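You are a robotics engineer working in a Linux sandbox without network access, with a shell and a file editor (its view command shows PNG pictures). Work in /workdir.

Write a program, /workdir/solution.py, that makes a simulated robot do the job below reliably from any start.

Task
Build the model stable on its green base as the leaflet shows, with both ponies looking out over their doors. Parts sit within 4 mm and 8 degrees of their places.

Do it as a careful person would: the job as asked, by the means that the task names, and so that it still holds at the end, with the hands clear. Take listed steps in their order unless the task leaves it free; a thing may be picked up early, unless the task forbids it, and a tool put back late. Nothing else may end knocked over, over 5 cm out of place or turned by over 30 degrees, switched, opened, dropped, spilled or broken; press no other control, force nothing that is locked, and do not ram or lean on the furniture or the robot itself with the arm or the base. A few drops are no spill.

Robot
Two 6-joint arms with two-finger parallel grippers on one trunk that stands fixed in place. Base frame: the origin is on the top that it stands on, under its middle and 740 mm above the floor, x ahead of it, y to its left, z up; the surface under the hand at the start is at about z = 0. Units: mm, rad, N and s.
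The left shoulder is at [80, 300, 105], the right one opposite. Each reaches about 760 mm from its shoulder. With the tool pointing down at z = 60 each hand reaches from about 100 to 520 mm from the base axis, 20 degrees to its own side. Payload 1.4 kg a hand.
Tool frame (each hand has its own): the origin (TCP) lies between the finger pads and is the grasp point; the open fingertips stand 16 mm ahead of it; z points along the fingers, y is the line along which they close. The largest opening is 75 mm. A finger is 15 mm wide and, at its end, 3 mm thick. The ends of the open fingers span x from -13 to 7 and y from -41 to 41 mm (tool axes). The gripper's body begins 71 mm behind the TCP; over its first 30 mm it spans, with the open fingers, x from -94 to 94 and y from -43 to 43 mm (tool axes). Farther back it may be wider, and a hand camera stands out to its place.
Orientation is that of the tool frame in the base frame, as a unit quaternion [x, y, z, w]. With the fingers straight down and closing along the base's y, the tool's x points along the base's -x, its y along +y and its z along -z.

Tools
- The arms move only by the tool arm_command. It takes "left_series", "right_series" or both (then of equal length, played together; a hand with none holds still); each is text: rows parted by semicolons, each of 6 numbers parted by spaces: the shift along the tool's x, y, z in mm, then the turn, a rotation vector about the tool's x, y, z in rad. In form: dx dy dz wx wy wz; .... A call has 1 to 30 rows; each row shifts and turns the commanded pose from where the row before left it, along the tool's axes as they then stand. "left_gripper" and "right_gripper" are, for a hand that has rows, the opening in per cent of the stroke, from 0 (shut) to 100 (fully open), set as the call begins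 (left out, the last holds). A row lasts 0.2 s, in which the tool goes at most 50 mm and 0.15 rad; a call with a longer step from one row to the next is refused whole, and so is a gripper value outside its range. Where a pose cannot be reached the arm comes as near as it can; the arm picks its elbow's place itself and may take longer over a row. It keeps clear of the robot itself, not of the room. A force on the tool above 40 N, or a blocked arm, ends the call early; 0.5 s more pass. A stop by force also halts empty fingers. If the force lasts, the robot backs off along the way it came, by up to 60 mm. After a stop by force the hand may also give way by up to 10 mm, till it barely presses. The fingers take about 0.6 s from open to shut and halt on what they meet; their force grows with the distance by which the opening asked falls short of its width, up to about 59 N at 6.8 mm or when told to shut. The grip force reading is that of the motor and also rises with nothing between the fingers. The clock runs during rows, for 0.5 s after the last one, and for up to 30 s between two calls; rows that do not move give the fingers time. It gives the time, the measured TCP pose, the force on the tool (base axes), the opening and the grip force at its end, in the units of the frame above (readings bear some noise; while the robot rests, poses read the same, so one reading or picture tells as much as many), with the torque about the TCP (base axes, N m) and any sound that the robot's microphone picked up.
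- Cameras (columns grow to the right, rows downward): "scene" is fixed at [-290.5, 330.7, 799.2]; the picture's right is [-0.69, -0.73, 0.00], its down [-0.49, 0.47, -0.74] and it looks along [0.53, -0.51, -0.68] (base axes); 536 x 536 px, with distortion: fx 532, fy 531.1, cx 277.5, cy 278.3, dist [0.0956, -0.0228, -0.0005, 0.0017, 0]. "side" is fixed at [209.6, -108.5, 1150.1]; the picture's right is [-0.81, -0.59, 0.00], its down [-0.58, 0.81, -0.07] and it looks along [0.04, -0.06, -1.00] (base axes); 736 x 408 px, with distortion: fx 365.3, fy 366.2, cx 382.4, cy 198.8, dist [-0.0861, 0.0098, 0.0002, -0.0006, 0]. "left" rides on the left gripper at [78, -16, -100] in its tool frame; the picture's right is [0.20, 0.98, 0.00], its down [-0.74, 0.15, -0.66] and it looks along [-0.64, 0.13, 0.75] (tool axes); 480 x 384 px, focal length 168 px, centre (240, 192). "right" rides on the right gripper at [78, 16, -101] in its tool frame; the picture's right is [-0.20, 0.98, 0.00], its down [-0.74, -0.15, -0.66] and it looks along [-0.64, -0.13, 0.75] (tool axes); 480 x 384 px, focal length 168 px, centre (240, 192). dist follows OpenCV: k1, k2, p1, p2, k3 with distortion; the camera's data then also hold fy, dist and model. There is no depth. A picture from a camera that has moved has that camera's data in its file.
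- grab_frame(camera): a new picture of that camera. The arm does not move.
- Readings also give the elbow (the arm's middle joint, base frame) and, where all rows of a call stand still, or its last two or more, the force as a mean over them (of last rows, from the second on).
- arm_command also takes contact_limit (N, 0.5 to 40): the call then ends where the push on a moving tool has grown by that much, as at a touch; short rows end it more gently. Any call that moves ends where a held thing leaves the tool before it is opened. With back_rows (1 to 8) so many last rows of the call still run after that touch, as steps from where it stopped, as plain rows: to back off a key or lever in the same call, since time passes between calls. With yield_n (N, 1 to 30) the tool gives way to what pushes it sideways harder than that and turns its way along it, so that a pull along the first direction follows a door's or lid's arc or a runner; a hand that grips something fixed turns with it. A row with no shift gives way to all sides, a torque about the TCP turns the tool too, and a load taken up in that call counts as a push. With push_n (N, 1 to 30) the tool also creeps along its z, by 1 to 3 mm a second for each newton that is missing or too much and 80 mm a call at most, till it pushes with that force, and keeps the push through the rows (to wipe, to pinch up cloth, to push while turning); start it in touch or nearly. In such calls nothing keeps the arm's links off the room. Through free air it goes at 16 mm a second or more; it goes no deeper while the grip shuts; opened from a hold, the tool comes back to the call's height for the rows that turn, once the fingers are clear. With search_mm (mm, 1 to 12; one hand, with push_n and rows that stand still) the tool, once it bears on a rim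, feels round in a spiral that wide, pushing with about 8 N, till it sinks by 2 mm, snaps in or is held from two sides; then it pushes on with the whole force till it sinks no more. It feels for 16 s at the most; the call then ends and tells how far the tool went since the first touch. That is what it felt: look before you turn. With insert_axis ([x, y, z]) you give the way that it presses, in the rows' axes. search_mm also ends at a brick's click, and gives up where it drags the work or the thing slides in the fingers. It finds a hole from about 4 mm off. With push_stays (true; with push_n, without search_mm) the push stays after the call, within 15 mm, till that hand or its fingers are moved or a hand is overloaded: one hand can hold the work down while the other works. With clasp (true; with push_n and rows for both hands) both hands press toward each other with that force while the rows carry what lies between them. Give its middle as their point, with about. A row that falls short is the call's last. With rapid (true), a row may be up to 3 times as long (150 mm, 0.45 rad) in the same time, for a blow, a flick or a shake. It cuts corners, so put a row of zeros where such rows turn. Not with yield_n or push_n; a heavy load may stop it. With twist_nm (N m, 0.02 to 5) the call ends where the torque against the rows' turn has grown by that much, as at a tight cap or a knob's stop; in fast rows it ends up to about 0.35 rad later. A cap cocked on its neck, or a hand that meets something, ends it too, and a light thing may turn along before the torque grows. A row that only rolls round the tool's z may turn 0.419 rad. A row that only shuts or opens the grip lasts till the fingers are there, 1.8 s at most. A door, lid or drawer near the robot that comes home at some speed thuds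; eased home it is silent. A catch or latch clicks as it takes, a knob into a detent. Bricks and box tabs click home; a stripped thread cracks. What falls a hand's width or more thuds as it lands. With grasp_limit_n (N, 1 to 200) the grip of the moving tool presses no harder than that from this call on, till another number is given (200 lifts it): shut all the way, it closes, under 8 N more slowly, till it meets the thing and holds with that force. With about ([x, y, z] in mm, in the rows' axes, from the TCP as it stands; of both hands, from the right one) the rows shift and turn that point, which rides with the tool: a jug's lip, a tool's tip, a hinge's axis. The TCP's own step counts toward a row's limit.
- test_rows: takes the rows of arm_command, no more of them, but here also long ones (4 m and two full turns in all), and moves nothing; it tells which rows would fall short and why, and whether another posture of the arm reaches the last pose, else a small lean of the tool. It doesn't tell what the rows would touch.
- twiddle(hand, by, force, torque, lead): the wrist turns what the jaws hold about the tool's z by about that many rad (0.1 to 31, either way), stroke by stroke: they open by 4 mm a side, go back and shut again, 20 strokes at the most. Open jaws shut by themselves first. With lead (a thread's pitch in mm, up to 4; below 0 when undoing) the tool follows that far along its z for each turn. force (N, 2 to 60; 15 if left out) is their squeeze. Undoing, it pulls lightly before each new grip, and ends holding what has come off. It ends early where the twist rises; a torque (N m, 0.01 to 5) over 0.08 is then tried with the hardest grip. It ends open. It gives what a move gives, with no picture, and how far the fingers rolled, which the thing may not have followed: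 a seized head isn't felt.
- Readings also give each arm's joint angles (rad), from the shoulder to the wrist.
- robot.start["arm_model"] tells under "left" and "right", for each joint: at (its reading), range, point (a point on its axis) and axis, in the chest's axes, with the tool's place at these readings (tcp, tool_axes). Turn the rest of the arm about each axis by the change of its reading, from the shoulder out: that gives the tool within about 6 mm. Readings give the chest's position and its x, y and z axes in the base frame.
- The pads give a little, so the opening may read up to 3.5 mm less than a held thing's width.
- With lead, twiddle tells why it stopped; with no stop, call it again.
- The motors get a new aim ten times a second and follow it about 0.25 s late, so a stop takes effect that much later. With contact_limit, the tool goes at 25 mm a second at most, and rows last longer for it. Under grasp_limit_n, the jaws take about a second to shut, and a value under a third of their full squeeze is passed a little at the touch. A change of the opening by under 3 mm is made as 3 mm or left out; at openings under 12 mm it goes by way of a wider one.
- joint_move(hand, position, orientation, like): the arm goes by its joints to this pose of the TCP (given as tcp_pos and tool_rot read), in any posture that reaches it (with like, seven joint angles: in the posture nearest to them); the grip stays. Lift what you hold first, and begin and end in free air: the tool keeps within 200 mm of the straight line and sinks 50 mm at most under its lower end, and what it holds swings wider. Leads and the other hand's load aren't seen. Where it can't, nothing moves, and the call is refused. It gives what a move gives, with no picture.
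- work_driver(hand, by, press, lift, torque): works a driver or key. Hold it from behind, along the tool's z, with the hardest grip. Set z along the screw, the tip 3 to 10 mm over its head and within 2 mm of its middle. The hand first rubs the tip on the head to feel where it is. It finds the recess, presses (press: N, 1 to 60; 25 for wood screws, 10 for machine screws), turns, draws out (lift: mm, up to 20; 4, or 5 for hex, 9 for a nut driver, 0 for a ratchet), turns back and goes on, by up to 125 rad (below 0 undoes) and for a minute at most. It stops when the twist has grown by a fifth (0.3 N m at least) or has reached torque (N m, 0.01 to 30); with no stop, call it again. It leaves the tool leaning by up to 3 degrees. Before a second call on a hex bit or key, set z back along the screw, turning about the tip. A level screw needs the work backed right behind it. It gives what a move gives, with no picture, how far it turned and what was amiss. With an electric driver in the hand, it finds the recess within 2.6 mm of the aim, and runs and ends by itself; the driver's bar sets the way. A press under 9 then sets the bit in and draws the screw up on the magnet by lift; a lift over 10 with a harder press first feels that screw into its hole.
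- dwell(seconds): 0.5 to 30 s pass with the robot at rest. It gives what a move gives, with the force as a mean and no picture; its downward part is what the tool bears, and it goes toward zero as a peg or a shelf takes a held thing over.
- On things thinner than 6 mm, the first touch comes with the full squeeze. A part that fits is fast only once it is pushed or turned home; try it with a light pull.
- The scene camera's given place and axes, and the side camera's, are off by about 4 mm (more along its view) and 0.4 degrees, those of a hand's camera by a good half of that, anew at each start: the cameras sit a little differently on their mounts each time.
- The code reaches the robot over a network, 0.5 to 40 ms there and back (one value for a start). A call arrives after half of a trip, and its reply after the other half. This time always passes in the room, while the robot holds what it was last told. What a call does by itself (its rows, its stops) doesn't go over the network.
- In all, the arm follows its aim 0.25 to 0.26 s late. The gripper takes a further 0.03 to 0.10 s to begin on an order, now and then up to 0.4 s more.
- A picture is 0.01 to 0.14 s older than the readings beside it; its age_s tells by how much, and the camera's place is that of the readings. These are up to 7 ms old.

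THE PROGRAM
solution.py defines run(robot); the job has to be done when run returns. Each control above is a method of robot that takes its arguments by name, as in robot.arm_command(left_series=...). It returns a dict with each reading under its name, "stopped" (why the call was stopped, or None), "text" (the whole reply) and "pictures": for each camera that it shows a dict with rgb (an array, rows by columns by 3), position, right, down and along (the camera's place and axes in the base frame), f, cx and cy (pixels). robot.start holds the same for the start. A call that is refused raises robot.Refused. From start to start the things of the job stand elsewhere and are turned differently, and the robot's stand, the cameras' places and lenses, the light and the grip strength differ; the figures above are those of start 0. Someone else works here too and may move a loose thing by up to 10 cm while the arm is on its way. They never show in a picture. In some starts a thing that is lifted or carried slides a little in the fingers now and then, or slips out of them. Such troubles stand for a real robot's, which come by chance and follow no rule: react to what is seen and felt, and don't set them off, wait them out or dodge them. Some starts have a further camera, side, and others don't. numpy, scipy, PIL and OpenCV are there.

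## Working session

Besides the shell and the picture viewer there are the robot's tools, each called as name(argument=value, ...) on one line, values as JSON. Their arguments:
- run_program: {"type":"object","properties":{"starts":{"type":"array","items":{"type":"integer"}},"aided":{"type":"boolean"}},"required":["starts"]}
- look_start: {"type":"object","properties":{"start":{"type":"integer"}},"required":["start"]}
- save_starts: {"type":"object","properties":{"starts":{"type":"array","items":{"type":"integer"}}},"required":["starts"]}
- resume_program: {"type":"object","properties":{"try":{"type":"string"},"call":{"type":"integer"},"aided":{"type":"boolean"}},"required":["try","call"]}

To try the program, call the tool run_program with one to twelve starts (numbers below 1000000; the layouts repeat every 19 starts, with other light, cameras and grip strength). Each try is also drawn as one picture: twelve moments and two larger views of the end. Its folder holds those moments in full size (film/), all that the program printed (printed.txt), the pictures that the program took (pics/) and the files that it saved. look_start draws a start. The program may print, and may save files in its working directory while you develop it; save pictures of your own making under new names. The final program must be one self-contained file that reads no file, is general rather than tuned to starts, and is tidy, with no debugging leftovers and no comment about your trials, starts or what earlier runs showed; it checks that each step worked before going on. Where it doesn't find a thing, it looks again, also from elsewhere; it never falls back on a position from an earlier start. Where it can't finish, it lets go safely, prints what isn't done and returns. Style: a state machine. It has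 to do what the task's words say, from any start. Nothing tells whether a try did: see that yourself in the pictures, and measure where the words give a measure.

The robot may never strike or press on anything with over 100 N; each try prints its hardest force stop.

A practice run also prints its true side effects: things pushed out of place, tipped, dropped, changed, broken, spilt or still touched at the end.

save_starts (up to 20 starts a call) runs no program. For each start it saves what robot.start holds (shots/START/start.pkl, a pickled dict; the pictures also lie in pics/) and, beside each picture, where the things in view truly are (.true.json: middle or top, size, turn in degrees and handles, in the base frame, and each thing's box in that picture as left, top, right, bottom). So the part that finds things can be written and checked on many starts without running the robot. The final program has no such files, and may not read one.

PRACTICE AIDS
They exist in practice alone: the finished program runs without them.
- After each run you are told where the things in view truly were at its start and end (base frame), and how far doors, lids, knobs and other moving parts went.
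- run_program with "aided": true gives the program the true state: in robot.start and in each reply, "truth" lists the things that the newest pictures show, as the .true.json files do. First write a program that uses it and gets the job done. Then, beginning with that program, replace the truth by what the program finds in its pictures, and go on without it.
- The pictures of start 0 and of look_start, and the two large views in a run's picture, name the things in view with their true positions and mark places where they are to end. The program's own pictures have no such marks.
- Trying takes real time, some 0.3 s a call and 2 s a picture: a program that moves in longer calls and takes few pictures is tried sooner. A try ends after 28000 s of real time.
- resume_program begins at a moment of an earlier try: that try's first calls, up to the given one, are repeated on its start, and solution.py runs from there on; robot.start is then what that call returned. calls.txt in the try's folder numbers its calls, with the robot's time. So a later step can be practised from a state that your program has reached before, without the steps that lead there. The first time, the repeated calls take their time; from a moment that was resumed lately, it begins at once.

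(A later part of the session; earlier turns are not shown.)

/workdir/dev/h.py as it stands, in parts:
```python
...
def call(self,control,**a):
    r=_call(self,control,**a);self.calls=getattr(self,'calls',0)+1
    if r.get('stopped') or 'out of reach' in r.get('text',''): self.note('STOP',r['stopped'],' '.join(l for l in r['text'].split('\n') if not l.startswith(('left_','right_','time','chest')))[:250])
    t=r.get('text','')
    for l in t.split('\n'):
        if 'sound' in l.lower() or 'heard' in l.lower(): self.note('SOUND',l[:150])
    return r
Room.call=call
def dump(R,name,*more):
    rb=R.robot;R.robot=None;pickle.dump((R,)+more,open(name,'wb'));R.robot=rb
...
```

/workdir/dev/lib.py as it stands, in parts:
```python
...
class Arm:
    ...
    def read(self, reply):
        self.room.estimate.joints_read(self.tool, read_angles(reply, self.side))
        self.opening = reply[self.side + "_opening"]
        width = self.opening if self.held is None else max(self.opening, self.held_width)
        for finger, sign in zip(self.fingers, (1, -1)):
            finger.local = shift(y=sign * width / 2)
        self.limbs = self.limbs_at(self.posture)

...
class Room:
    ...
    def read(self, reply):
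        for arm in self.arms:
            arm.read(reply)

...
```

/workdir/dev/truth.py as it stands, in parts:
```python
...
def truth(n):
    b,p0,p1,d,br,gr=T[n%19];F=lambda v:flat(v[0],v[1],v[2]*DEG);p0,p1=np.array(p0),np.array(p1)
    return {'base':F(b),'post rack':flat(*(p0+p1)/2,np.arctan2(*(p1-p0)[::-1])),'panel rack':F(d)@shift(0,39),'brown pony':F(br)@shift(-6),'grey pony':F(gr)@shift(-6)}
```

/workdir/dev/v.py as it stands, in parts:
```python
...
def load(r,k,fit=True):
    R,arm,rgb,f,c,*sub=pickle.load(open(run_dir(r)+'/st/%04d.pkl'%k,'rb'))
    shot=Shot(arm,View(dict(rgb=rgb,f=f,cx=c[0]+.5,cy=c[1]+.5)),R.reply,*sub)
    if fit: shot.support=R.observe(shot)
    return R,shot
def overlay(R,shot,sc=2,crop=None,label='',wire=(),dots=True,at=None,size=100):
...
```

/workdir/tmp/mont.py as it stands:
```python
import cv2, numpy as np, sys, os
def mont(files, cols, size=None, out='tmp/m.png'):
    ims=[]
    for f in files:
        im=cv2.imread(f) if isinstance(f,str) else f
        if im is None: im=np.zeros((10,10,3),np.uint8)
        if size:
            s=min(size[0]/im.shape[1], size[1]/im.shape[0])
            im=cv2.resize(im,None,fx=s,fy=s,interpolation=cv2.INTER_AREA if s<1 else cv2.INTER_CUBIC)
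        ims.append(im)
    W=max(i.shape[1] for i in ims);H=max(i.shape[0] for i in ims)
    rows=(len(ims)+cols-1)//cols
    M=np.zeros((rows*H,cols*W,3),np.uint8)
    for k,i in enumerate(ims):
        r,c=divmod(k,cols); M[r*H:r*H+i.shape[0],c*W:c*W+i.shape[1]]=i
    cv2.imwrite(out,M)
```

resume_program(try="021_start2", call=671)

```text
start 2: the program ran to its end; ended at 1067 s after 115 calls; force stops 0; side effects: none; picture: runs/025_start2/film.png
truly, at the start (base frame, mm): stable base middle [320.0, 210.0, 8.0], turned -176.0 degrees; grooved post middle [436.0, 710.0, 64.0], turned -94.0 degrees; grooved post middle [433.0, 662.0, 64.0], turned -94.0 degrees; grooved post middle [429.0, 614.0, 64.0], turned -94.0 degrees; grooved post middle [425.0, 566.0, 64.0], turned -94.0 degrees; grooved post middle [422.0, 518.0, 64.0], turned -94.0 degrees; grooved post middle [418.0, 471.0, 64.0], turned -94.0 degrees; red wall middle [212.0, 676.0, 55.0], turned 12.0 degrees; red wall middle [221.0, 638.0, 55.0], turned 12.0 degrees; red wall middle [229.0, 599.0, 55.0], turned 12.0 degrees; red wall middle [237.0, 561.0, 55.0], turned 12.0 degrees; stall divider middle [245.0, 523.0, 55.0], turned 12.0 degrees; green half door middle [253.0, 485.0, 33.0], turned 12.0 degrees; green half door middle [261.0, 447.0, 33.0], turned 12.0 degrees; brown pony middle [119.0, -109.0, 39.0], turned -122.0 degrees; grey pony middle [112.0, 44.0, 39.0], turned 35.0 degrees
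truly, at the end (base frame, mm): stable base middle [311.0, 226.0, 8.0], turned -159.0 degrees; grooved post middle [197.0, 214.0, 63.0], turned -158.0 degrees; grooved post middle [300.0, 254.0, 63.0], turned -159.0 degrees; grooved post middle [238.0, 111.0, 63.0], turned 112.0 degrees; grooved post middle [341.0, 151.0, 63.0], turned -159.0 degrees; grooved post middle [403.0, 294.0, 63.0], turned -159.0 degrees; grooved post middle [443.0, 192.0, 63.0], turned -159.0 degrees; red wall middle [218.0, 162.0, 66.0], turned -68.0 degrees; red wall middle [288.0, 131.0, 66.0], turned 21.0 degrees; red wall middle [391.0, 171.0, 66.0], turned 21.0 degrees; red wall middle [423.0, 243.0, 66.0], turned -69.0 degrees; stall divider middle [321.0, 203.0, 66.0], turned -68.0 degrees; green half door middle [249.0, 234.0, 44.0], turned 21.0 degrees; green half door middle [351.0, 274.0, 44.0], turned 21.0 degrees; brown pony middle [370.0, 227.0, 51.0], turned 111.0 degrees; grey pony middle [268.0, 187.0, 51.0], turned 111.0 degrees
```

```bash
cd /workdir; cut -c1-130 runs/025_start2/log.txt | head -100
```

```text
671 > choose
674 inspect roof 195 168
674 ===== roof [0.0 25.0] left True [29.6 0.0 55.6 -0.0 -152.0 -0.0] 1.73
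674 > pick
680 take roof [-0.0 -1.9 -2.6 0.1 0.1 -0.1]
682 take roof [0.7 -1.9 -0.9 0.0 0.1 -0.0]
684 take roof [-0.5 -1.2 -1.4 -0.0 0.1 -0.0]
686 opening 25.9
688 in hand roof [-0.3 0.0 0.7 0.2 -0.1 -0.1] 197 193 opening 25.9
688 > place
688 signs [1.0 1.0]
691 refit roof 0.91 0.91
691 hold [29.2 -0.1 56.3 -0.1 -152.0 -0.3]
693 hover [-0.7 5.9 4.9 2.6] [-2.2 1.5 0.8]
695 hover [-0.6 1.8 5.1 2.4] [-2.4 1.5 -0.1]
697 hover [1.3 2.2 1.4 2.6] [-2.0 1.8 -0.0]
699 hover [0.6 -0.6 4.8 -0.2] [-2.9 1.3 -0.0]
701 hover [0.8 2.8 3.1 3.7] [-2.0 1.7 -0.1]
703 dip [1.6 1.6 -3.0 1.3] [-2.4 1.1 0.1]
705 push [-4.2 -2.5 -6.6 -1.3] [-2.9 2.1 -0.2]
707 righted [0.3 -3.5 -7.4 -0.9] [-0.4 0.1 -0.6]
709 lower [-0.4 -0.4 -7.0 0.8] [0.1 0.1 -0.3]
713 left roof [0.0 0.1 -0.5 -0.0 -0.0 0.0] 190 188
713 > choose
715 inspect vane 13 11
715 ===== vane [0.0 0.0] left False [5.4 0.0 47.8 -0.0 -170.0 -0.0] 2.23
715 > pick
720 take vane [0.2 -0.2 0.5 0.2 0.1 0.2]
722 take vane [-2.0 -0.9 1.7 0.1 -0.1 0.5]
724 take vane [-1.0 0.6 0.0 -0.1 -0.1 0.1]
726 opening 4.5
728 in hand vane [0.9 -0.1 0.0 0.1 0.0 -0.0] 18 15 opening 4.5
728 > place
728 signs [1.0 1.0]
731 refit vane 0.65 0.67
731 hold [6.2 -0.1 47.8 -0.0 -170.0 -0.1]
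733 hover [1.7 2.1 3.7 -1.8] [-15.7 16.0 0.5]
735 dip [1.6 2.2 -0.3 -1.8] [-16.1 16.2 0.1]
737 push [-0.3 -0.1 -1.9 0.4] [-16.0 15.6 0.4]
739 righted [-1.7 -0.3 -10.6 0.2] [0.3 -0.5 0.9]
741 lower [-0.6 0.5 -14.9 -0.5] [0.2 -0.2 0.3]
745 left vane [-0.0 -0.6 -0.1 0.7 -0.0 0.2] 13 4
745 > choose
748 inspect vane 18 10
748 ===== vane [0.0 0.0] left True [25.8 0.0 40.6 171.2 -0.0 -55.6] 2.65
748 > pick
753 take vane [-0.6 -0.1 0.6 0.1 -0.1 -0.2]
755 take vane [-1.2 -0.8 -0.0 0.1 -0.1 0.1]
757 take vane [-0.4 -0.4 -1.0 0.1 0.1 -0.2]
759 opening 4.5
761 in hand vane [0.6 0.1 0.9 0.0 -0.1 0.0] 34 29 opening 4.5
761 > place
761 signs [1.0 -1.0]
765 refit vane 0.00 0.00
765 hold [26.3 0.0 41.5 -171.2 -0.1 55.5]
767 hover [-0.1 2.1 6.9 1.8] [16.4 16.1 -0.1]
769 hover [1.0 4.2 2.4 3.9] [16.0 15.7 -0.5]
771 hover [0.9 2.1 0.6 1.8] [15.4 15.4 0.0]
773 hover [2.9 2.4 6.7 2.0] [16.2 16.4 0.3]
775 dip [1.9 1.0 -0.1 0.7] [16.0 16.3 0.2]
777 push [0.5 -0.9 -1.1 -1.3] [16.3 16.5 0.3]
779 righted [-1.3 -0.7 -12.5 -0.6] [-0.8 -0.4 -0.3]
781 lower [-0.6 0.3 -14.1 0.3] [0.2 0.0 -0.2]
785 left vane [0.2 0.0 -0.3 -0.2 0.2 0.3] 32 20
785 > choose
785 > finish
```

```bash
cd /workdir; ./r - <<'E'
from v import *
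ims=[]
for k in (765,767,781,785):
    R,shot=load('025',k,True)
    ims.append(overlay(R,shot,sc=2,dots=True,label=k))
im=cv2.imread('/workdir/runs/025_start2/film.png');ims.append(im[600:,:640]);ims.append(im[600:,640:])
mont(ims,2)
E
```

```text
(no output)
```

View /workdir/tmp/m.png

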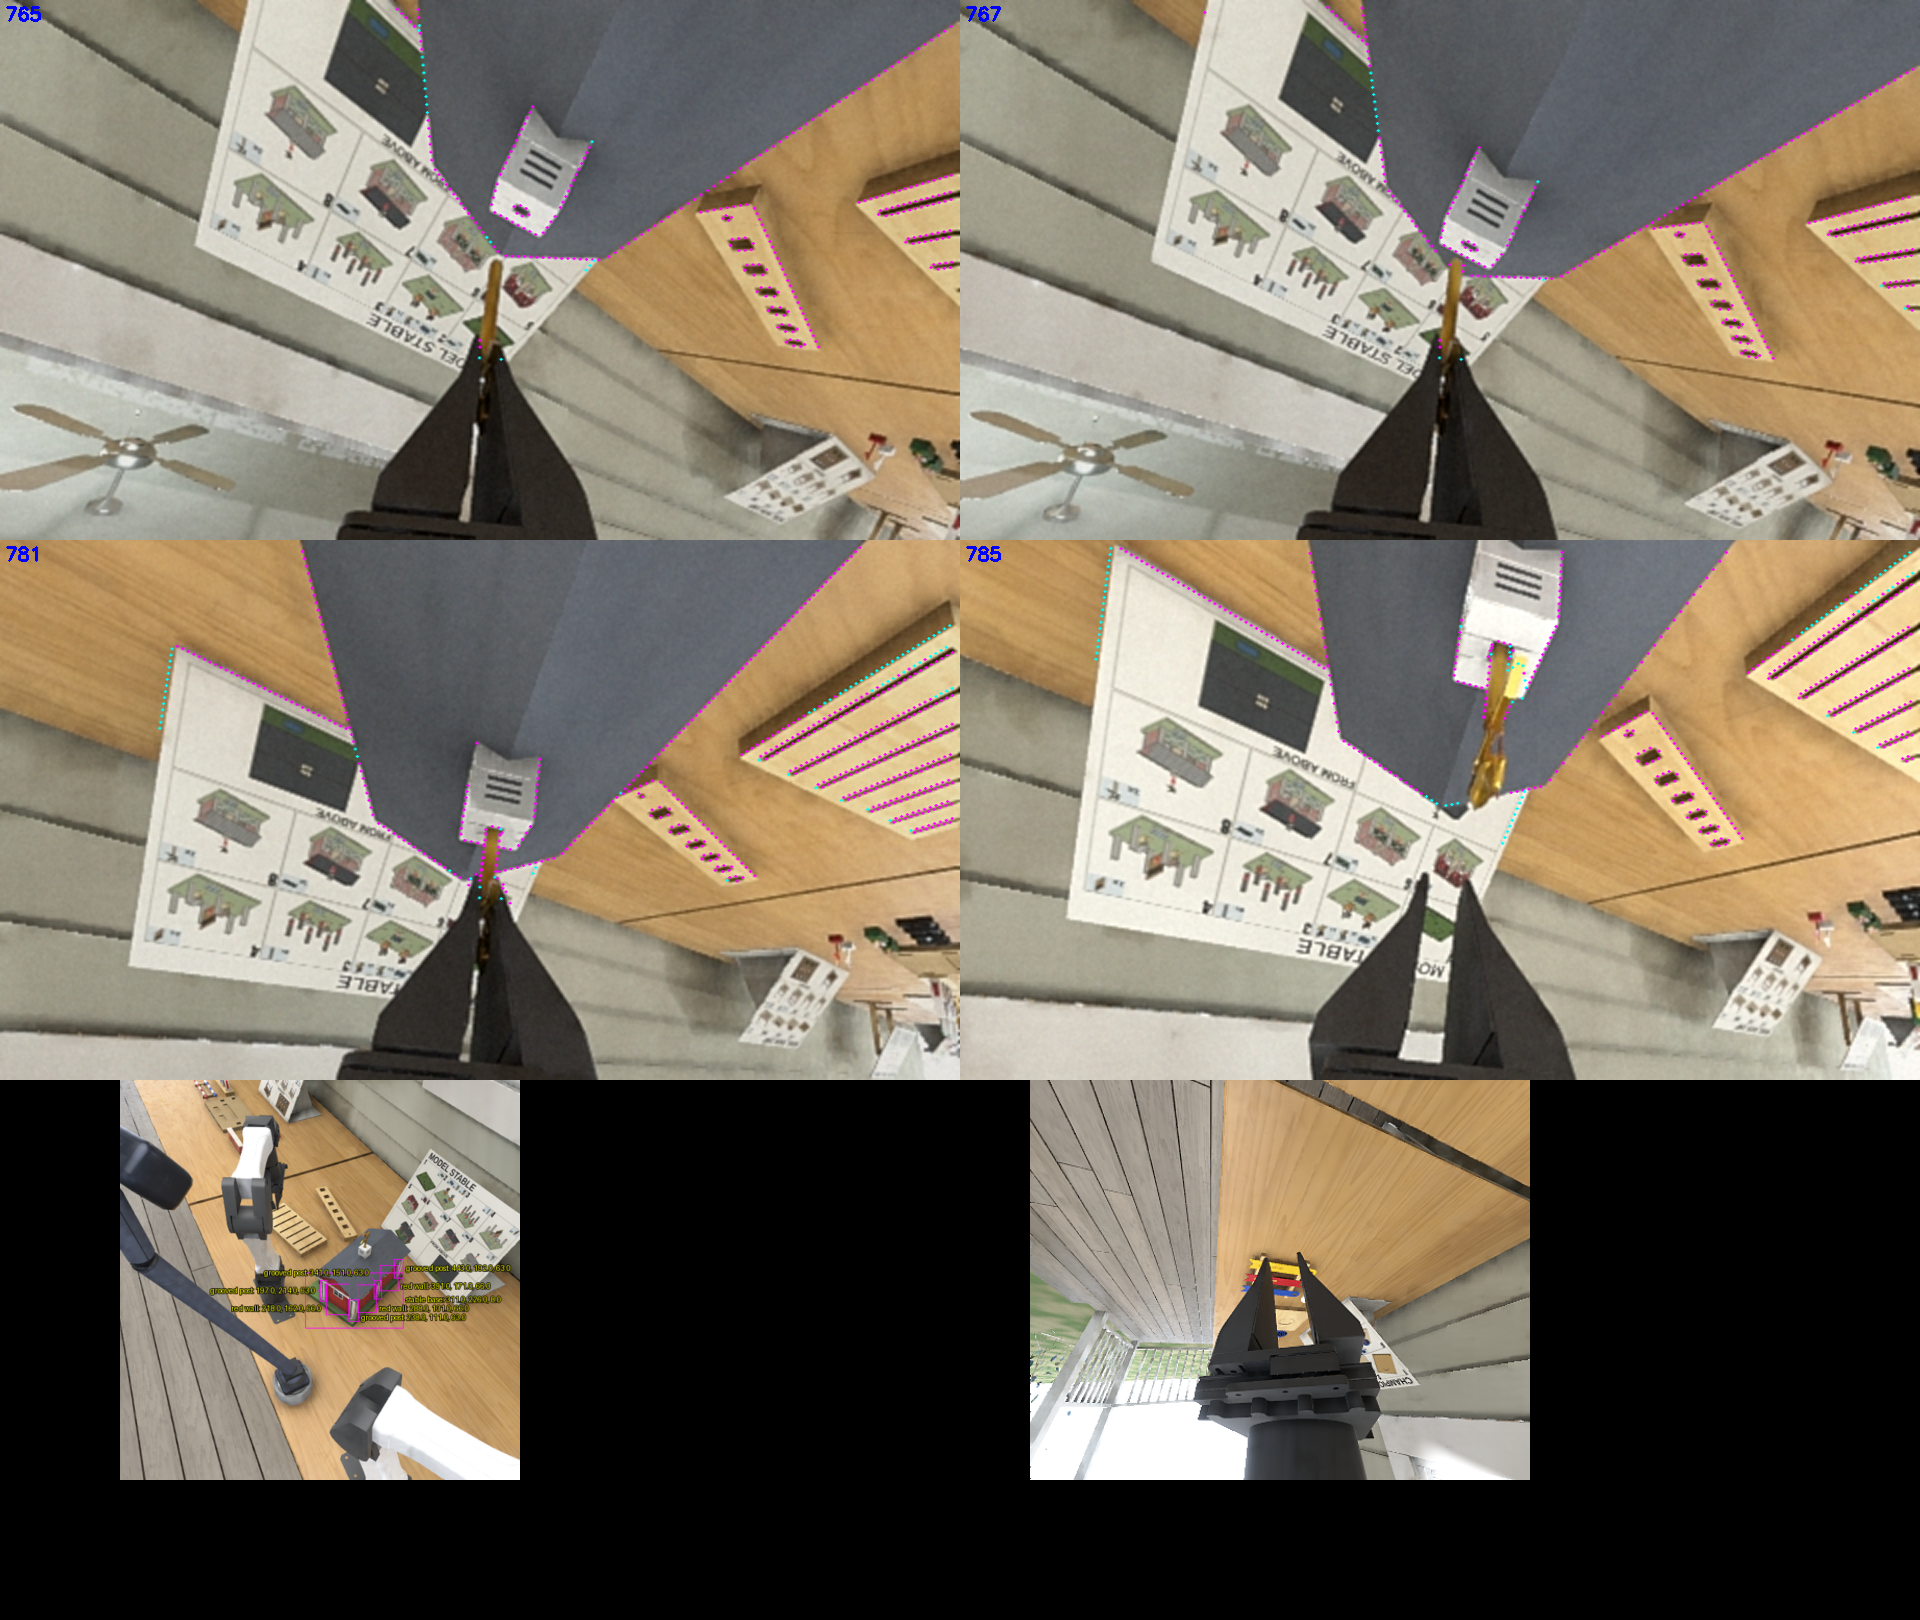

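```bash
cd /workdir
python - <<'E'
import json,glob
j=json.load(open(glob.glob('/workdir/shots/4/pics/*scene.true.json')[0]));print(type(j));print(json.dumps(j)[:1200])
E
python - <<'E'
def sub(f,a,b):
    s=open(f).read();assert s.count(a)>=1,(f,a);open(f,'w').write(s.replace(a,b,1))
sub('/workdir/dev/h.py',"    t=r.get('text','')\n","    t=r.get('text','')\n    if control=='grab_frame' and r.get('truth'):\n        with open('truth.pkl','ab') as f: pickle.dump((self.calls,r['truth']),f)\n")
E
```

```text
<class 'dict'>
{"time_s": 0.0, "things": [{"name": "stable base", "centre": [282.0, -316.0, 8.0], "size": [260.0, 194.0, 16.0], "yaw": 13.0, "tilt": 0, "foot_top_z": [0.0, 16.0], "box": [226, 231, 368, 371]}, {"name": "grooved post", "centre": [377.0, 129.0, 64.0], "size": [18.0, 18.0, 117.0], "yaw": -91.0, "tilt": 0, "foot_top_z": [5.0, 122.0], "box": [54, 373, 88, 417]}, {"name": "grooved post", "centre": [376.0, 81.0, 64.0], "size": [18.0, 18.0, 117.0], "yaw": -91.0, "tilt": 0, "foot_top_z": [5.0, 122.0], "box": [82, 354, 112, 399]}, {"name": "grooved post", "centre": [375.0, 33.0, 64.0], "size": [18.0, 18.0, 117.0], "yaw": -91.0, "tilt": 0, "foot_top_z": [5.0, 122.0], "box": [109, 337, 136, 381]}, {"name": "grooved post", "centre": [375.0, -15.0, 64.0], "size": [18.0, 18.0, 117.0], "yaw": -91.0, "tilt": 0, "foot_top_z": [5.0, 122.0], "box": [134, 319, 160, 364]}, {"name": "grooved post", "centre": [374.0, -63.0, 64.0], "size": [18.0, 18.0, 117.0], "yaw": -91.0, "tilt": 0, "foot_top_z": [5.0, 122.0], "box": [159, 303, 182, 348]}, {"name": "grooved post", "centre": [373.0, -111.0, 64.0], "size": [18.0, 18.0, 117.0], "yaw": -91.0, "tilt": 0, "foot_top_z": [5.0, 122.0], "box": [183, 287, 203, 333
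```

run_program(starts=[100,101,102,103,104,105,106,107,108,109,111,112], aided=true)

```text
start 100: the program ran to its end; ended at 115 s after 47 calls; force stops 0; side effects: st floor is still touched; picture: runs/026_start100/film.png
truly, at the start (base frame, mm): stable base middle [269.0, 246.0, 8.0], turned -89.0 degrees; grooved post middle [487.0, 667.0, 64.0], turned -104.0 degrees; grooved post middle [475.0, 621.0, 64.0], turned -104.0 degrees; grooved post middle [463.0, 574.0, 64.0], turned -104.0 degrees; grooved post middle [451.0, 528.0, 64.0], turned -104.0 degrees; grooved post middle [439.0, 481.0, 64.0], turned -104.0 degrees; grooved post middle [427.0, 435.0, 64.0], turned -104.0 degrees; red wall middle [159.0, 683.0, 55.0], turned 32.0 degrees; red wall middle [180.0, 650.0, 55.0], turned 32.0 degrees; red wall middle [201.0, 617.0, 55.0], turned 32.0 degrees; red wall middle [222.0, 584.0, 55.0], turned 32.0 degrees; stall divider middle [243.0, 551.0, 55.0], turned 32.0 degrees; green half door middle [264.0, 518.0, 33.0], turned 32.0 degrees; green half door middle [285.0, 486.0, 33.0], turned 32.0 degrees; brown pony middle [163.0, 67.0, 39.0], turned 176.0 degrees; grey pony middle [342.0, 3.0, 39.0], turned -166.0 degrees
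truly, at the end (base frame, mm): stable base middle [270.0, 246.0, 8.0], turned -89.0 degrees; grooved post middle [487.0, 667.0, 64.0], turned -104.0 degrees; grooved post middle [475.0, 621.0, 64.0], turned -104.0 degrees; grooved post middle [463.0, 574.0, 64.0], turned -104.0 degrees; grooved post middle [451.0, 528.0, 64.0], turned -104.0 degrees; grooved post middle [439.0, 481.0, 64.0], turned -104.0 degrees; grooved post middle [427.0, 435.0, 64.0], turned -104.0 degrees; red wall middle [159.0, 683.0, 55.0], turned 32.0 degrees; red wall middle [180.0, 650.0, 55.0], turned 32.0 degrees; red wall middle [201.0, 617.0, 55.0], turned 32.0 degrees; red wall middle [222.0, 584.0, 55.0], turned 32.0 degrees; stall divider middle [243.0, 551.0, 55.0], turned 32.0 degrees; green half door middle [264.0, 518.0, 33.0], turned 32.0 degrees; green half door middle [285.0, 486.0, 33.0], turned 32.0 degrees; brown pony middle [163.0, 67.0, 39.0], turned 176.0 degrees; grey pony middle [342.0, 3.0, 39.0], turned -166.0 degrees

start 101: the program ran to its end; ended at 808 s after 530 calls; force stops 0; side effects: st wall3 is still touched; picture: runs/026_start101/film.png
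truly, at the start (base frame, mm): stable base middle [291.0, -253.0, 8.0], turned -89.0 degrees; grooved post middle [407.0, 237.0, 64.0], turned -80.0 degrees; grooved post middle [415.0, 189.0, 64.0], turned -80.0 degrees; grooved post middle [423.0, 142.0, 64.0], turned -80.0 degrees; grooved post middle [431.0, 95.0, 64.0], turned -80.0 degrees; grooved post middle [439.0, 47.0, 64.0], turned -80.0 degrees; grooved post middle [447.0, 0.0, 64.0], turned -80.0 degrees; red wall middle [260.0, 180.0, 55.0], turned -3.0 degrees; red wall middle [258.0, 141.0, 55.0], turned -3.0 degrees; red wall middle [255.0, 102.0, 55.0], turned -3.0 degrees; red wall middle [253.0, 63.0, 55.0], turned -3.0 degrees; stall divider middle [251.0, 24.0, 55.0], turned -3.0 degrees; green half door middle [249.0, -15.0, 33.0], turned -3.0 degrees; green half door middle [246.0, -54.0, 33.0], turned -3.0 degrees; brown pony middle [190.0, -448.0, 39.0], turned -78.0 degrees; grey pony middle [301.0, -583.0, 39.0], turned 142.0 degrees
truly, at the end (base frame, mm): stable base middle [320.0, -256.0, 8.0], turned -131.0 degrees; grooved post middle [225.0, -320.0, 63.0], turned -131.0 degrees; grooved post middle [296.0, -237.0, 63.0], turned 139.0 degrees; grooved post middle [308.0, -392.0, 63.0], turned -130.0 degrees; grooved post middle [380.0, -309.0, 63.0], turned -131.0 degrees; grooved post middle [368.0, -154.0, 63.0], turned -131.0 degrees; grooved post middle [452.0, -225.0, 63.0], turned -131.0 degrees; red wall middle [260.0, 180.0, 55.0], turned -3.0 degrees; red wall middle [258.0, 141.0, 55.0], turned -3.0 degrees; red wall middle [255.0, 102.0, 55.0], turned -3.0 degrees; red wall middle [411.0, -190.0, 66.0], turned -40.0 degrees; stall divider middle [338.0, -273.0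, 66.0], turned -41.0 degrees; green half door middle [249.0, -15.0, 33.0], turned -3.0 degrees; green half door middle [246.0, -54.0, 33.0], turned -3.0 degrees; brown pony middle [371.0, -228.0, 51.0], turned 139.0 degrees; grey pony middle [299.0, -311.0, 51.0], turned 139.0 degrees

start 102: the program ran to its end; ended at 894 s after 618 calls; force stops 0; side effects: st wall1 is still touched; picture: runs/026_start102/film.png
truly, at the start (base frame, mm): stable base middle [412.0, -298.0, 8.0], turned -92.0 degrees; grooved post middle [370.0, 211.0, 64.0], turned -94.0 degrees; grooved post middle [367.0, 164.0, 64.0], turned -94.0 degrees; grooved post middle [363.0, 116.0, 64.0], turned -94.0 degrees; grooved post middle [360.0, 68.0, 64.0], turned -94.0 degrees; grooved post middle [356.0, 20.0, 64.0], turned -94.0 degrees; grooved post middle [352.0, -28.0, 64.0], turned -94.0 degrees; red wall middle [140.0, 69.0, 55.0], turned 23.0 degrees; red wall middle [155.0, 33.0, 55.0], turned 23.0 degrees; red wall middle [170.0, -3.0, 55.0], turned 23.0 degrees; red wall middle [185.0, -39.0, 55.0], turned 23.0 degrees; stall divider middle [200.0, -75.0, 55.0], turned 23.0 degrees; green half door middle [215.0, -111.0, 33.0], turned 23.0 degrees; green half door middle [230.0, -147.0, 33.0], turned 23.0 degrees; brown pony middle [249.0, -415.0, 39.0], turned -117.0 degrees; grey pony middle [217.0, -259.0, 39.0], turned -43.0 degrees
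truly, at the end (base frame, mm): stable base middle [402.0, -261.0, 8.0], turned -117.0 degrees; grooved post middle [326.0, -345.0, 63.0], turned 154.0 degrees; grooved post middle [375.0, -247.0, 63.0], turned 153.0 degrees; grooved post middle [422.0, -396.0, 63.0], turned 153.0 degrees; grooved post middle [424.0, -149.0, 63.0], turned -116.0 degrees; grooved post middle [473.0, -295.0, 63.0], turned 153.0 degrees; grooved post middle [523.0, -198.0, 63.0], turned 153.0 degrees; red wall middle [140.0, 69.0, 55.0], turned 23.0 degrees; red wall middle [447.0, -346.0, 68.0], turned 63.0 degrees; red wall middle [474.0, -173.0, 66.0], turned -27.0 degrees; red wall middle [498.0, -246.0, 66.0], turned 63.0 degrees; stall divider middle [424.0, -271.0, 66.0], turned -26.0 degrees; green half door middle [215.0, -111.0, 33.0], turned 23.0 degrees; green half door middle [230.0, -148.0, 33.0], turned 23.0 degrees; brown pony middle [444.0, -221.0, 51.0], turned 153.0 degrees; grey pony middle [395.0, -319.0, 51.0], turned 153.0 degrees

start 103: the simulator could not run this start; take another

start 104: the program ran to its end; ended at 218 s after 234 calls; force stops 0; side effects: st trough is still touched; picture: runs/026_start104/film.png
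truly, at the start (base frame, mm): stable base middle [321.0, -255.0, 8.0], turned 178.0 degrees; grooved post middle [363.0, 157.0, 64.0], turned -66.0 degrees; grooved post middle [382.0, 113.0, 64.0], turned -66.0 degrees; grooved post middle [402.0, 69.0, 64.0], turned -66.0 degrees; grooved post middle [422.0, 25.0, 64.0], turned -66.0 degrees; grooved post middle [442.0, -18.0, 64.0], turned -66.0 degrees; grooved post middle [461.0, -62.0, 64.0], turned -66.0 degrees; red wall middle [138.0, 128.0, 55.0], turned 12.0 degrees; red wall middle [146.0, 90.0, 55.0], turned 12.0 degrees; red wall middle [154.0, 52.0, 55.0], turned 12.0 degrees; red wall middle [162.0, 14.0, 55.0], turned 12.0 degrees; stall divider middle [170.0, -25.0, 55.0], turned 12.0 degrees; green half door middle [178.0, -63.0, 33.0], turned 12.0 degrees; green half door middle [186.0, -101.0, 33.0], turned 12.0 degrees; brown pony middle [150.0, -437.0, 39.0], turned 101.0 degrees; grey pony middle [225.0, -553.0, 39.0], turned -62.0 degrees
truly, at the end (base frame, mm): stable base middle [310.0, -245.0, 8.0], turned -128.0 degrees; grooved post middle [363.0, 157.0, 64.0], turned -66.0 degrees; grooved post middle [382.0, 113.0, 64.0], turned -66.0 degrees; grooved post middle [402.0, 69.0, 64.0], turned -66.0 degrees; grooved post middle [422.0, 25.0, 64.0], turned -66.0 degrees; grooved post middle [442.0, -18.0, 64.0], turned -66.0 degrees; grooved post middle [461.0, -62.0, 64.0], turned -66.0 degrees; red wall middle [138.0, 128.0, 55.0], turned 12.0 degrees; red wall middle [146.0, 90.0, 55.0], turned 12.0 degrees; red wall middle [154.0, 52.0, 55.0], turned 12.0 degrees; red wall middle [162.0, 14.0, 55.0], turned 12.0 degrees; stall divider middle [170.0, -25.0, 55.0], turned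 12.0 degrees; green half door middle [178.0, -63.0, 33.0], turned 12.0 degrees; green half door middle [186.0, -101.0, 33.0], turned 12.0 degrees; brown pony middle [150.0, -437.0, 39.0], turned 101.0 degrees; grey pony middle [225.0, -553.0, 39.0], turned -62.0 degrees

start 105: the program ran to its end; ended at 111 s after 47 calls; force stops 0; side effects: st floor is still touched; picture: runs/026_start105/film.png
truly, at the start (base frame, mm): stable base middle [332.0, -263.0, 8.0], turned 88.0 degrees; grooved post middle [479.0, 190.0, 64.0], turned -107.0 degrees; grooved post middle [466.0, 144.0, 64.0], turned -107.0 degrees; grooved post middle [452.0, 98.0, 64.0], turned -107.0 degrees; grooved post middle [438.0, 52.0, 64.0], turned -107.0 degrees; grooved post middle [424.0, 6.0, 64.0], turned -107.0 degrees; grooved post middle [410.0, -40.0, 64.0], turned -107.0 degrees; red wall middle [253.0, 192.0, 55.0], turned 7.0 degrees; red wall middle [258.0, 154.0, 55.0], turned 7.0 degrees; red wall middle [262.0, 115.0, 55.0], turned 7.0 degrees; red wall middle [267.0, 76.0, 55.0], turned 7.0 degrees; stall divider middle [271.0, 37.0, 55.0], turned 7.0 degrees; green half door middle [276.0, -1.0, 33.0], turned 7.0 degrees; green half door middle [280.0, -40.0, 33.0], turned 7.0 degrees; brown pony middle [208.0, -491.0, 39.0], turned -25.0 degrees; grey pony middle [349.0, -654.0, 39.0], turned 37.0 degrees
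truly, at the end (base frame, mm): stable base middle [332.0, -263.0, 8.0], turned 88.0 degrees; grooved post middle [479.0, 190.0, 64.0], turned -107.0 degrees; grooved post middle [466.0, 144.0, 64.0], turned -107.0 degrees; grooved post middle [452.0, 98.0, 64.0], turned -107.0 degrees; grooved post middle [438.0, 52.0, 64.0], turned -107.0 degrees; grooved post middle [424.0, 6.0, 64.0], turned -107.0 degrees; grooved post middle [410.0, -40.0, 64.0], turned -107.0 degrees; red wall middle [253.0, 192.0, 55.0], turned 7.0 degrees; red wall middle [258.0, 154.0, 55.0], turned 7.0 degrees; red wall middle [262.0, 115.0, 55.0], turned 7.0 degrees; red wall middle [267.0, 76.0, 55.0], turned 7.0 degrees; stall divider middle [271.0, 37.0, 55.0], turned 7.0 degrees; green half door middle [276.0, -1.0, 33.0], turned 7.0 degrees; green half door middle [280.0, -40.0, 33.0], turned 7.0 degrees; brown pony middle [208.0, -491.0, 39.0], turned -25.0 degrees; grey pony middle [349.0, -654.0, 39.0], turned 37.0 degrees

start 106: the program ran to its end; ended at 1402 s after 1017 calls; force stops 0; side effects: st vane is still touched; st roof is still touched; picture: runs/026_start106/film.png
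truly, at the start (base frame, mm): stable base middle [306.0, -240.0, 8.0], turned -179.0 degrees; grooved post middle [473.0, 195.0, 64.0], turned -91.0 degrees; grooved post middle [472.0, 147.0, 64.0], turned -91.0 degrees; grooved post middle [471.0, 99.0, 64.0], turned -91.0 degrees; grooved post middle [469.0, 51.0, 64.0], turned -91.0 degrees; grooved post middle [468.0, 3.0, 64.0], turned -91.0 degrees; grooved post middle [467.0, -45.0, 64.0], turned -91.0 degrees; red wall middle [263.0, 221.0, 55.0], turned 8.0 degrees; red wall middle [269.0, 182.0, 55.0], turned 8.0 degrees; red wall middle [274.0, 143.0, 55.0], turned 8.0 degrees; red wall middle [279.0, 105.0, 55.0], turned 8.0 degrees; stall divider middle [284.0, 66.0, 55.0], turned 8.0 degrees; green half door middle [290.0, 27.0, 33.0], turned 8.0 degrees; green half door middle [295.0, -11.0, 33.0], turned 8.0 degrees; brown pony middle [494.0, -263.0, 39.0], turned 90.0 degrees; grey pony middle [201.0, -511.0, 39.0], turned 173.0 degrees
truly, at the end (base frame, mm): stable base middle [306.0, -239.0, 8.0], turned -127.0 degrees; grooved post middle [215.0, -310.0, 63.0], turned -127.0 degrees; grooved post middle [281.0, -221.0, 63.0], turned 143.0 degrees; grooved post middle [303.0, -375.0, 63.0], turned -127.0 degrees; grooved post middle [369.0, -287.0, 63.0], turned -127.0 degrees; grooved post middle [345.0, -133.0, 63.0], turned -127.0 degrees; grooved post middle [434.0, -200.0, 63.0], turned -126.0 degrees; red wall middle [258.0, -343.0, 66.0], turned -37.0 degrees; red wall middle [336.0, -331.0, 66.0], turned 53.0 degrees; red wall middle [401.0, -244.0, 67.0], turned 53.0 degrees; red wall middle [389.0, -166.0, 66.0], turned -37.0 degrees; stall divider middle [324.0, -254.0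, 66.0], turned -37.0 degrees; green half door middle [248.0, -266.0, 44.0], turned 53.0 degrees; green half door middle [313.0, -177.0, 44.0], turned 54.0 degrees; brown pony middle [354.0, -206.0, 51.0], turned 143.0 degrees; grey pony middle [289.0, -295.0, 51.0], turned 143.0 degrees

start 107: the program ran to its end; ended at 706 s after 580 calls; force stops 0; side effects: st post0 is still touched; picture: runs/026_start107/film.png
truly, at the start (base frame, mm): stable base middle [271.0, -263.0, 8.0], turned 11.0 degrees; grooved post middle [449.0, 172.0, 64.0], turned -94.0 degrees; grooved post middle [446.0, 124.0, 64.0], turned -94.0 degrees; grooved post middle [443.0, 76.0, 64.0], turned -94.0 degrees; grooved post middle [439.0, 29.0, 64.0], turned -94.0 degrees; grooved post middle [436.0, -19.0, 64.0], turned -94.0 degrees; grooved post middle [433.0, -67.0, 64.0], turned -94.0 degrees; red wall middle [205.0, 143.0, 55.0], turned 19.0 degrees; red wall middle [218.0, 106.0, 55.0], turned 19.0 degrees; red wall middle [231.0, 70.0, 55.0], turned 19.0 degrees; red wall middle [244.0, 33.0, 55.0], turned 19.0 degrees; stall divider middle [256.0, -4.0, 55.0], turned 19.0 degrees; green half door middle [269.0, -41.0, 33.0], turned 19.0 degrees; green half door middle [282.0, -78.0, 33.0], turned 19.0 degrees; brown pony middle [475.0, -288.0, 39.0], turned 3.0 degrees; grey pony middle [271.0, -548.0, 39.0], turned -122.0 degrees
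truly, at the end (base frame, mm): stable base middle [280.0, -264.0, 8.0], turned -26.0 degrees; grooved post middle [161.0, -228.0, 95.0], turned -22.0 degrees; grooved post middle [267.0, -291.0, 63.0], turned -115.0 degrees; grooved post middle [215.0, -145.0, 63.0], turned 155.0 degrees; grooved post middle [314.0, -192.0, 63.0], turned 155.0 degrees; grooved post middle [366.0, -339.0, 63.0], turned 154.0 degrees; grooved post middle [413.0, -240.0, 63.0], turned 155.0 degrees; red wall middle [205.0, 143.0, 55.0], turned 19.0 degrees; red wall middle [218.0, 106.0, 55.0], turned 19.0 degrees; red wall middle [231.0, 70.0, 55.0], turned 19.0 degrees; red wall middle [244.0, 33.0, 55.0], turned 19.0 degrees; stall divider middle [256.0, -4.0, 55.0], turned 19.0 degrees; green half door middle [269.0, -41.0, 33.0], turned 19.0 degrees; green half door middle [282.0, -78.0, 33.0], turned 19.0 degrees; brown pony middle [239.0, -223.0, 51.0], turned -116.0 degrees; grey pony middle [338.0, -271.0, 51.0], turned -116.0 degrees

start 108: the program ran to its end; ended at 1052 s after 726 calls; force stops 0; side effects: st door5 is still touched; picture: runs/026_start108/film.png
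truly, at the start (base frame, mm): stable base middle [314.0, -250.0, 8.0], turned -98.0 degrees; grooved post middle [445.0, 211.0, 64.0], turned -93.0 degrees; grooved post middle [442.0, 163.0, 64.0], turned -93.0 degrees; grooved post middle [439.0, 115.0, 64.0], turned -93.0 degrees; grooved post middle [436.0, 68.0, 64.0], turned -93.0 degrees; grooved post middle [434.0, 20.0, 64.0], turned -93.0 degrees; grooved post middle [431.0, -28.0, 64.0], turned -93.0 degrees; red wall middle [290.0, 162.0, 55.0], turned 1.0 degrees; red wall middle [291.0, 123.0, 55.0], turned 1.0 degrees; red wall middle [292.0, 84.0, 55.0], turned 1.0 degrees; red wall middle [293.0, 45.0, 55.0], turned 1.0 degrees; stall divider middle [294.0, 6.0, 55.0], turned 1.0 degrees; green half door middle [294.0, -33.0, 33.0], turned 1.0 degrees; green half door middle [295.0, -72.0, 33.0], turned 1.0 degrees; brown pony middle [291.0, -513.0, 39.0], turned -81.0 degrees; grey pony middle [109.0, -469.0, 39.0], turned -79.0 degrees
truly, at the end (base frame, mm): stable base middle [337.0, -283.0, 8.0], turned -136.0 degrees; grooved post middle [234.0, -342.0, 63.0], turned 134.0 degrees; grooved post middle [320.0, -258.0, 63.0], turned 134.0 degrees; grooved post middle [311.0, -420.0, 63.0], turned -136.0 degrees; grooved post middle [395.0, -338.0, 63.0], turned -136.0 degrees; grooved post middle [398.0, -182.0, 63.0], turned -136.0 degrees; grooved post middle [474.0, -262.0, 63.0], turned -136.0 degrees; red wall middle [273.0, -382.0, 66.0], turned -45.0 degrees; red wall middle [354.0, -378.0, 67.0], turned 44.0 degrees; red wall middle [435.0, -299.0, 69.0], turned 44.0 degrees; red wall middle [437.0, -223.0, 66.0], turned -46.0 degrees; stall divider middle [358.0, -298.0,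 66.0], turned -47.0 degrees; green half door middle [276.0, -302.0, 56.0], turned 43.0 degrees; green half door middle [358.0, -221.0, 47.0], turned 44.0 degrees; brown pony middle [391.0, -259.0, 51.0], turned 134.0 degrees; grey pony middle [312.0, -336.0, 51.0], turned 134.0 degrees

start 109: the program ran to its end; ended at 379 s after 249 calls; force stops 0; side effects: st pony grey is still touched; picture: runs/026_start109/film.png
truly, at the start (base frame, mm): stable base middle [349.0, 221.0, 8.0], turned -170.0 degrees; grooved post middle [402.0, 660.0, 64.0], turned -88.0 degrees; grooved post middle [404.0, 612.0, 64.0], turned -88.0 degrees; grooved post middle [406.0, 564.0, 64.0], turned -88.0 degrees; grooved post middle [407.0, 516.0, 64.0], turned -88.0 degrees; grooved post middle [409.0, 468.0, 64.0], turned -88.0 degrees; grooved post middle [411.0, 420.0, 64.0], turned -88.0 degrees; red wall middle [206.0, 686.0, 55.0], turned 22.0 degrees; red wall middle [221.0, 650.0, 55.0], turned 22.0 degrees; red wall middle [235.0, 614.0, 55.0], turned 22.0 degrees; red wall middle [250.0, 578.0, 55.0], turned 22.0 degrees; stall divider middle [264.0, 541.0, 55.0], turned 22.0 degrees; green half door middle [279.0, 505.0, 33.0], turned 22.0 degrees; green half door middle [293.0, 469.0, 33.0], turned 22.0 degrees; brown pony middle [173.0, -130.0, 39.0], turned 126.0 degrees; grey pony middle [158.0, -22.0, 39.0], turned -179.0 degrees
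truly, at the end (base frame, mm): stable base middle [302.0, 188.0, 8.0], turned -162.0 degrees; grooved post middle [402.0, 660.0, 64.0], turned -88.0 degrees; grooved post middle [404.0, 612.0, 64.0], turned -88.0 degrees; grooved post middle [406.0, 564.0, 64.0], turned -88.0 degrees; grooved post middle [407.0, 516.0, 64.0], turned -88.0 degrees; grooved post middle [409.0, 468.0, 64.0], turned -88.0 degrees; grooved post middle [411.0, 420.0, 64.0], turned -88.0 degrees; red wall middle [206.0, 686.0, 55.0], turned 22.0 degrees; red wall middle [221.0, 650.0, 55.0], turned 22.0 degrees; red wall middle [235.0, 614.0, 55.0], turned 22.0 degrees; red wall middle [250.0, 578.0, 55.0], turned 22.0 degrees; stall divider middle [264.0, 541.0, 55.0], turned 22.0 degrees; green half door middle [279.0, 505.0, 33.0], turned 22.0 degrees; green half door middle [293.0, 469.0, 33.0], turned 22.0 degrees; brown pony middle [360.0, 186.0, 51.0], turned 109.0 degrees; grey pony middle [253.0, 149.0, 59.0], turned 108.0 degrees

start 111: the program ran to its end; ended at 214 s after 135 calls; force stops 0; side effects: none; picture: runs/026_start111/film.png
truly, at the start (base frame, mm): stable base middle [353.0, -239.0, 8.0], turned -180.0 degrees; grooved post middle [397.0, 190.0, 64.0], turned -81.0 degrees; grooved post middle [404.0, 142.0, 64.0], turned -81.0 degrees; grooved post middle [412.0, 95.0, 64.0], turned -81.0 degrees; grooved post middle [420.0, 48.0, 64.0], turned -81.0 degrees; grooved post middle [428.0, 0.0, 64.0], turned -81.0 degrees; grooved post middle [436.0, -47.0, 64.0], turned -81.0 degrees; red wall middle [280.0, 156.0, 55.0], turned -9.0 degrees; red wall middle [274.0, 118.0, 55.0], turned -9.0 degrees; red wall middle [268.0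, 79.0, 55.0], turned -9.0 degrees; red wall middle [262.0, 41.0, 55.0], turned -9.0 degrees; stall divider middle [256.0, 2.0, 55.0], turned -9.0 degrees; green half door middle [250.0, -37.0, 33.0], turned -9.0 degrees; green half door middle [244.0, -75.0, 33.0], turned -9.0 degrees; brown pony middle [221.0, -482.0, 39.0], turned -89.0 degrees; grey pony middle [162.0, -343.0, 39.0], turned 91.0 degrees
truly, at the end (base frame, mm): stable base middle [367.0, -271.0, 8.0], turned 136.0 degrees; grooved post middle [397.0, 190.0, 64.0], turned -81.0 degrees; grooved post middle [404.0, 142.0, 64.0], turned -81.0 degrees; grooved post middle [412.0, 95.0, 64.0], turned -81.0 degrees; grooved post middle [420.0, 48.0, 64.0], turned -81.0 degrees; grooved post middle [428.0, 0.0, 64.0], turned -81.0 degrees; grooved post middle [436.0, -47.0, 64.0], turned -81.0 degrees; red wall middle [280.0, 156.0, 55.0], turned -9.0 degrees; red wall middle [274.0, 118.0, 55.0], turned -9.0 degrees; red wall middle [268.0, 79.0, 55.0], turned -9.0 degrees; red wall middle [262.0, 41.0, 55.0], turned -9.0 degrees; stall divider middle [256.0, 2.0, 55.0], turned -9.0 degrees; green half door middle [250.0, -37.0, 33.0], turned -9.0 degrees; green half door middle [244.0, -75.0, 33.0], turned -9.0 degrees; brown pony middle [394.0, -323.0, 51.0], turned 46.0 degrees; grey pony middle [162.0, -343.0, 39.0], turned 91.0 degrees

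start 112: the simulator could not run this start; take another
```

```bash
cd /workdir
for s in 100 105 101 102 104 111; do echo == $s; grep -v "^ " runs/026_start$s/log.txt | tail -14 | cut -c1-170; done
```

```text
== 100
0 > survey
34 > arrange
36 inspect base 420 371
41 take base [0.0 -1.1 0.3 -0.2 0.2 -0.1]
43 take base [0.7 0.2 -1.4 -0.1 0.0 -0.0]
45 take base [1.4 1.1 -8.8 -0.4 0.9 -0.6]
47 opening 0.0
47 CRASH Traceback (most recent call last):
lib.Trouble: the fingers missed the base

== 105
0 > survey
34 > arrange
36 inspect base 545 531
41 take base [0.0 -2.0 -1.2 0.3 0.0 -0.0]
43 take base [2.4 -0.3 -1.8 0.6 -0.0 0.1]
45 take base [1.1 -1.1 -9.0 0.8 0.0 0.1]
47 opening 0.0
47 CRASH Traceback (most recent call last):
lib.Trouble: the fingers missed the base

== 101
512 refit wall 0.53 0.53
512 hold [20.6 0.0 54.1 0.4 -155.7 0.2]
514 hover [1.7 1.5 5.4 1.7] [0.2 -3.8 0.1]
516 hover [2.6 1.7 5.2 1.2] [0.3 -4.0 -0.3]
518 hover [3.2 0.7 5.2 0.3] [0.1 -4.2 -0.2]
520 dip [2.8 -0.2 -3.3 -0.6] [-0.1 -4.0 -0.3]
522 push [-0.6 -0.2 -3.8 -0.5] [0.1 -4.3 -0.2]
524 righted [-5.2 -0.9 -12.2 -0.5] [-0.6 0.5 0.2]
526 lower [-1.2 -0.0 -41.2 0.0] [-0.4 0.2 0.0]
528 lower [-0.9 0.1 -76.0 -0.2] [-0.2 -0.1 -0.2]
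530 lower [0.7 0.0 -100.2 0.9] [0.3 -0.3 0.5]
530 CRASH Traceback (most recent call last):
lib.Trouble: the wall sticks

== 102
598 hover [1.7 1.5 6.4 1.3] [-0.2 -3.8 -0.1]
600 hover [2.0 1.6 5.5 1.3] [0.0 -4.0 -0.2]
602 hover [2.3 1.5 4.4 1.1] [0.2 -4.3 -0.2]
604 hover [2.5 -1.9 4.2 -1.8] [0.2 -3.8 0.1]
606 hover [4.1 -1.6 3.8 -0.8] [0.2 -4.3 0.5]
608 dip [2.7 1.8 -2.8 1.8] [0.4 -4.1 -0.0]
610 push [-3.6 0.9 -3.0 1.1] [-0.2 -3.9 0.1]
612 righted [-3.9 1.4 -10.2 0.6] [0.4 0.1 -0.5]
614 lower [-2.2 1.4 -41.9 1.6] [0.9 0.2 0.1]
616 lower [-2.5 1.5 -72.7 1.3] [0.2 0.3 -0.1]
618 lower [-2.7 1.4 -95.5 0.5] [0.1 0.1 -0.5]
618 CRASH Traceback (most recent call last):
lib.Trouble: the wall sticks

== 104
225 hover [11.0 4.9 29.6 -2.7] [-15.9 8.9 -0.3]
226 STOP None right hand out of reach, approached as far as the arm can: row 1 (row 1: the arm would meet the robot's body; short by 18.0 mm and 0.0 rad) right joints all
227 hover [11.0 4.9 29.5 -2.7] [-15.9 8.9 -0.3]
228 STOP None right hand out of reach, approached as far as the arm can: row 1 (row 1: the arm would meet the robot's body; short by 17.0 mm and 0.0 rad) right joints all
229 hover [11.0 4.9 29.5 -2.7] [-15.9 8.9 -0.3]
230 STOP None right hand out of reach, approached as far as the arm can: row 1 (row 1: the arm would meet the robot's body; short by 16.0 mm and 0.0 rad) right joints all
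231 dip [11.1 4.9 29.6 -2.7] [-15.9 8.9 -0.3]
232 STOP None right hand out of reach, approached as far as the arm can: row 1 (row 1: the arm would meet the robot's body; short by 15.0 mm and 0.0 rad) right joints all
233 push [11.1 4.9 29.5 -2.7] [-15.9 8.9 -0.3]
233 RETRY
233 failed [11.1 4.9 29.5 -2.7] [-15.9 8.9 -0.3]
234 CRASH Traceback (most recent call last):
lib.Trouble: the trough does not go in

== 111
124 inspect grey pony 60 8
124 ===== grey pony [55.0 25.0] right True [-4.0 0.0 47.0 -0.0 -180.0 -0.0] 2.01
124 > pick
126 STOP None right hand out of reach, approached as far as the arm can: row 23 (row 23: the arm would meet the robot's body; short by 2.0 mm and 0.052 rad) right joints 
128 STOP None right hand out of reach, approached as far as the arm can: row 1 (row 1: the arm would meet the robot's body; short by 7.0 mm and 0.07 rad) right joints all
129 take grey pony [3.4 -0.0 -3.2 0.8 0.8 4.1]
130 STOP None right hand out of reach, approached as far as the arm can: row 1 (row 1: the arm would meet the robot's body; short by 12.0 mm and 0.052 rad) right joints a
131 take grey pony [3.4 0.1 -23.1 0.8 0.8 4.1]
132 STOP None right hand out of reach, approached as far as the arm can: row 1 (row 1: the arm would meet the robot's body; short by 12.0 mm and 0.035 rad) right joints a
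133 take grey pony [3.4 0.1 -43.1 0.8 0.8 4.2]
135 opening 0.0
135 CRASH Traceback (most recent call last):
lib.Trouble: the fingers missed the grey pony
```

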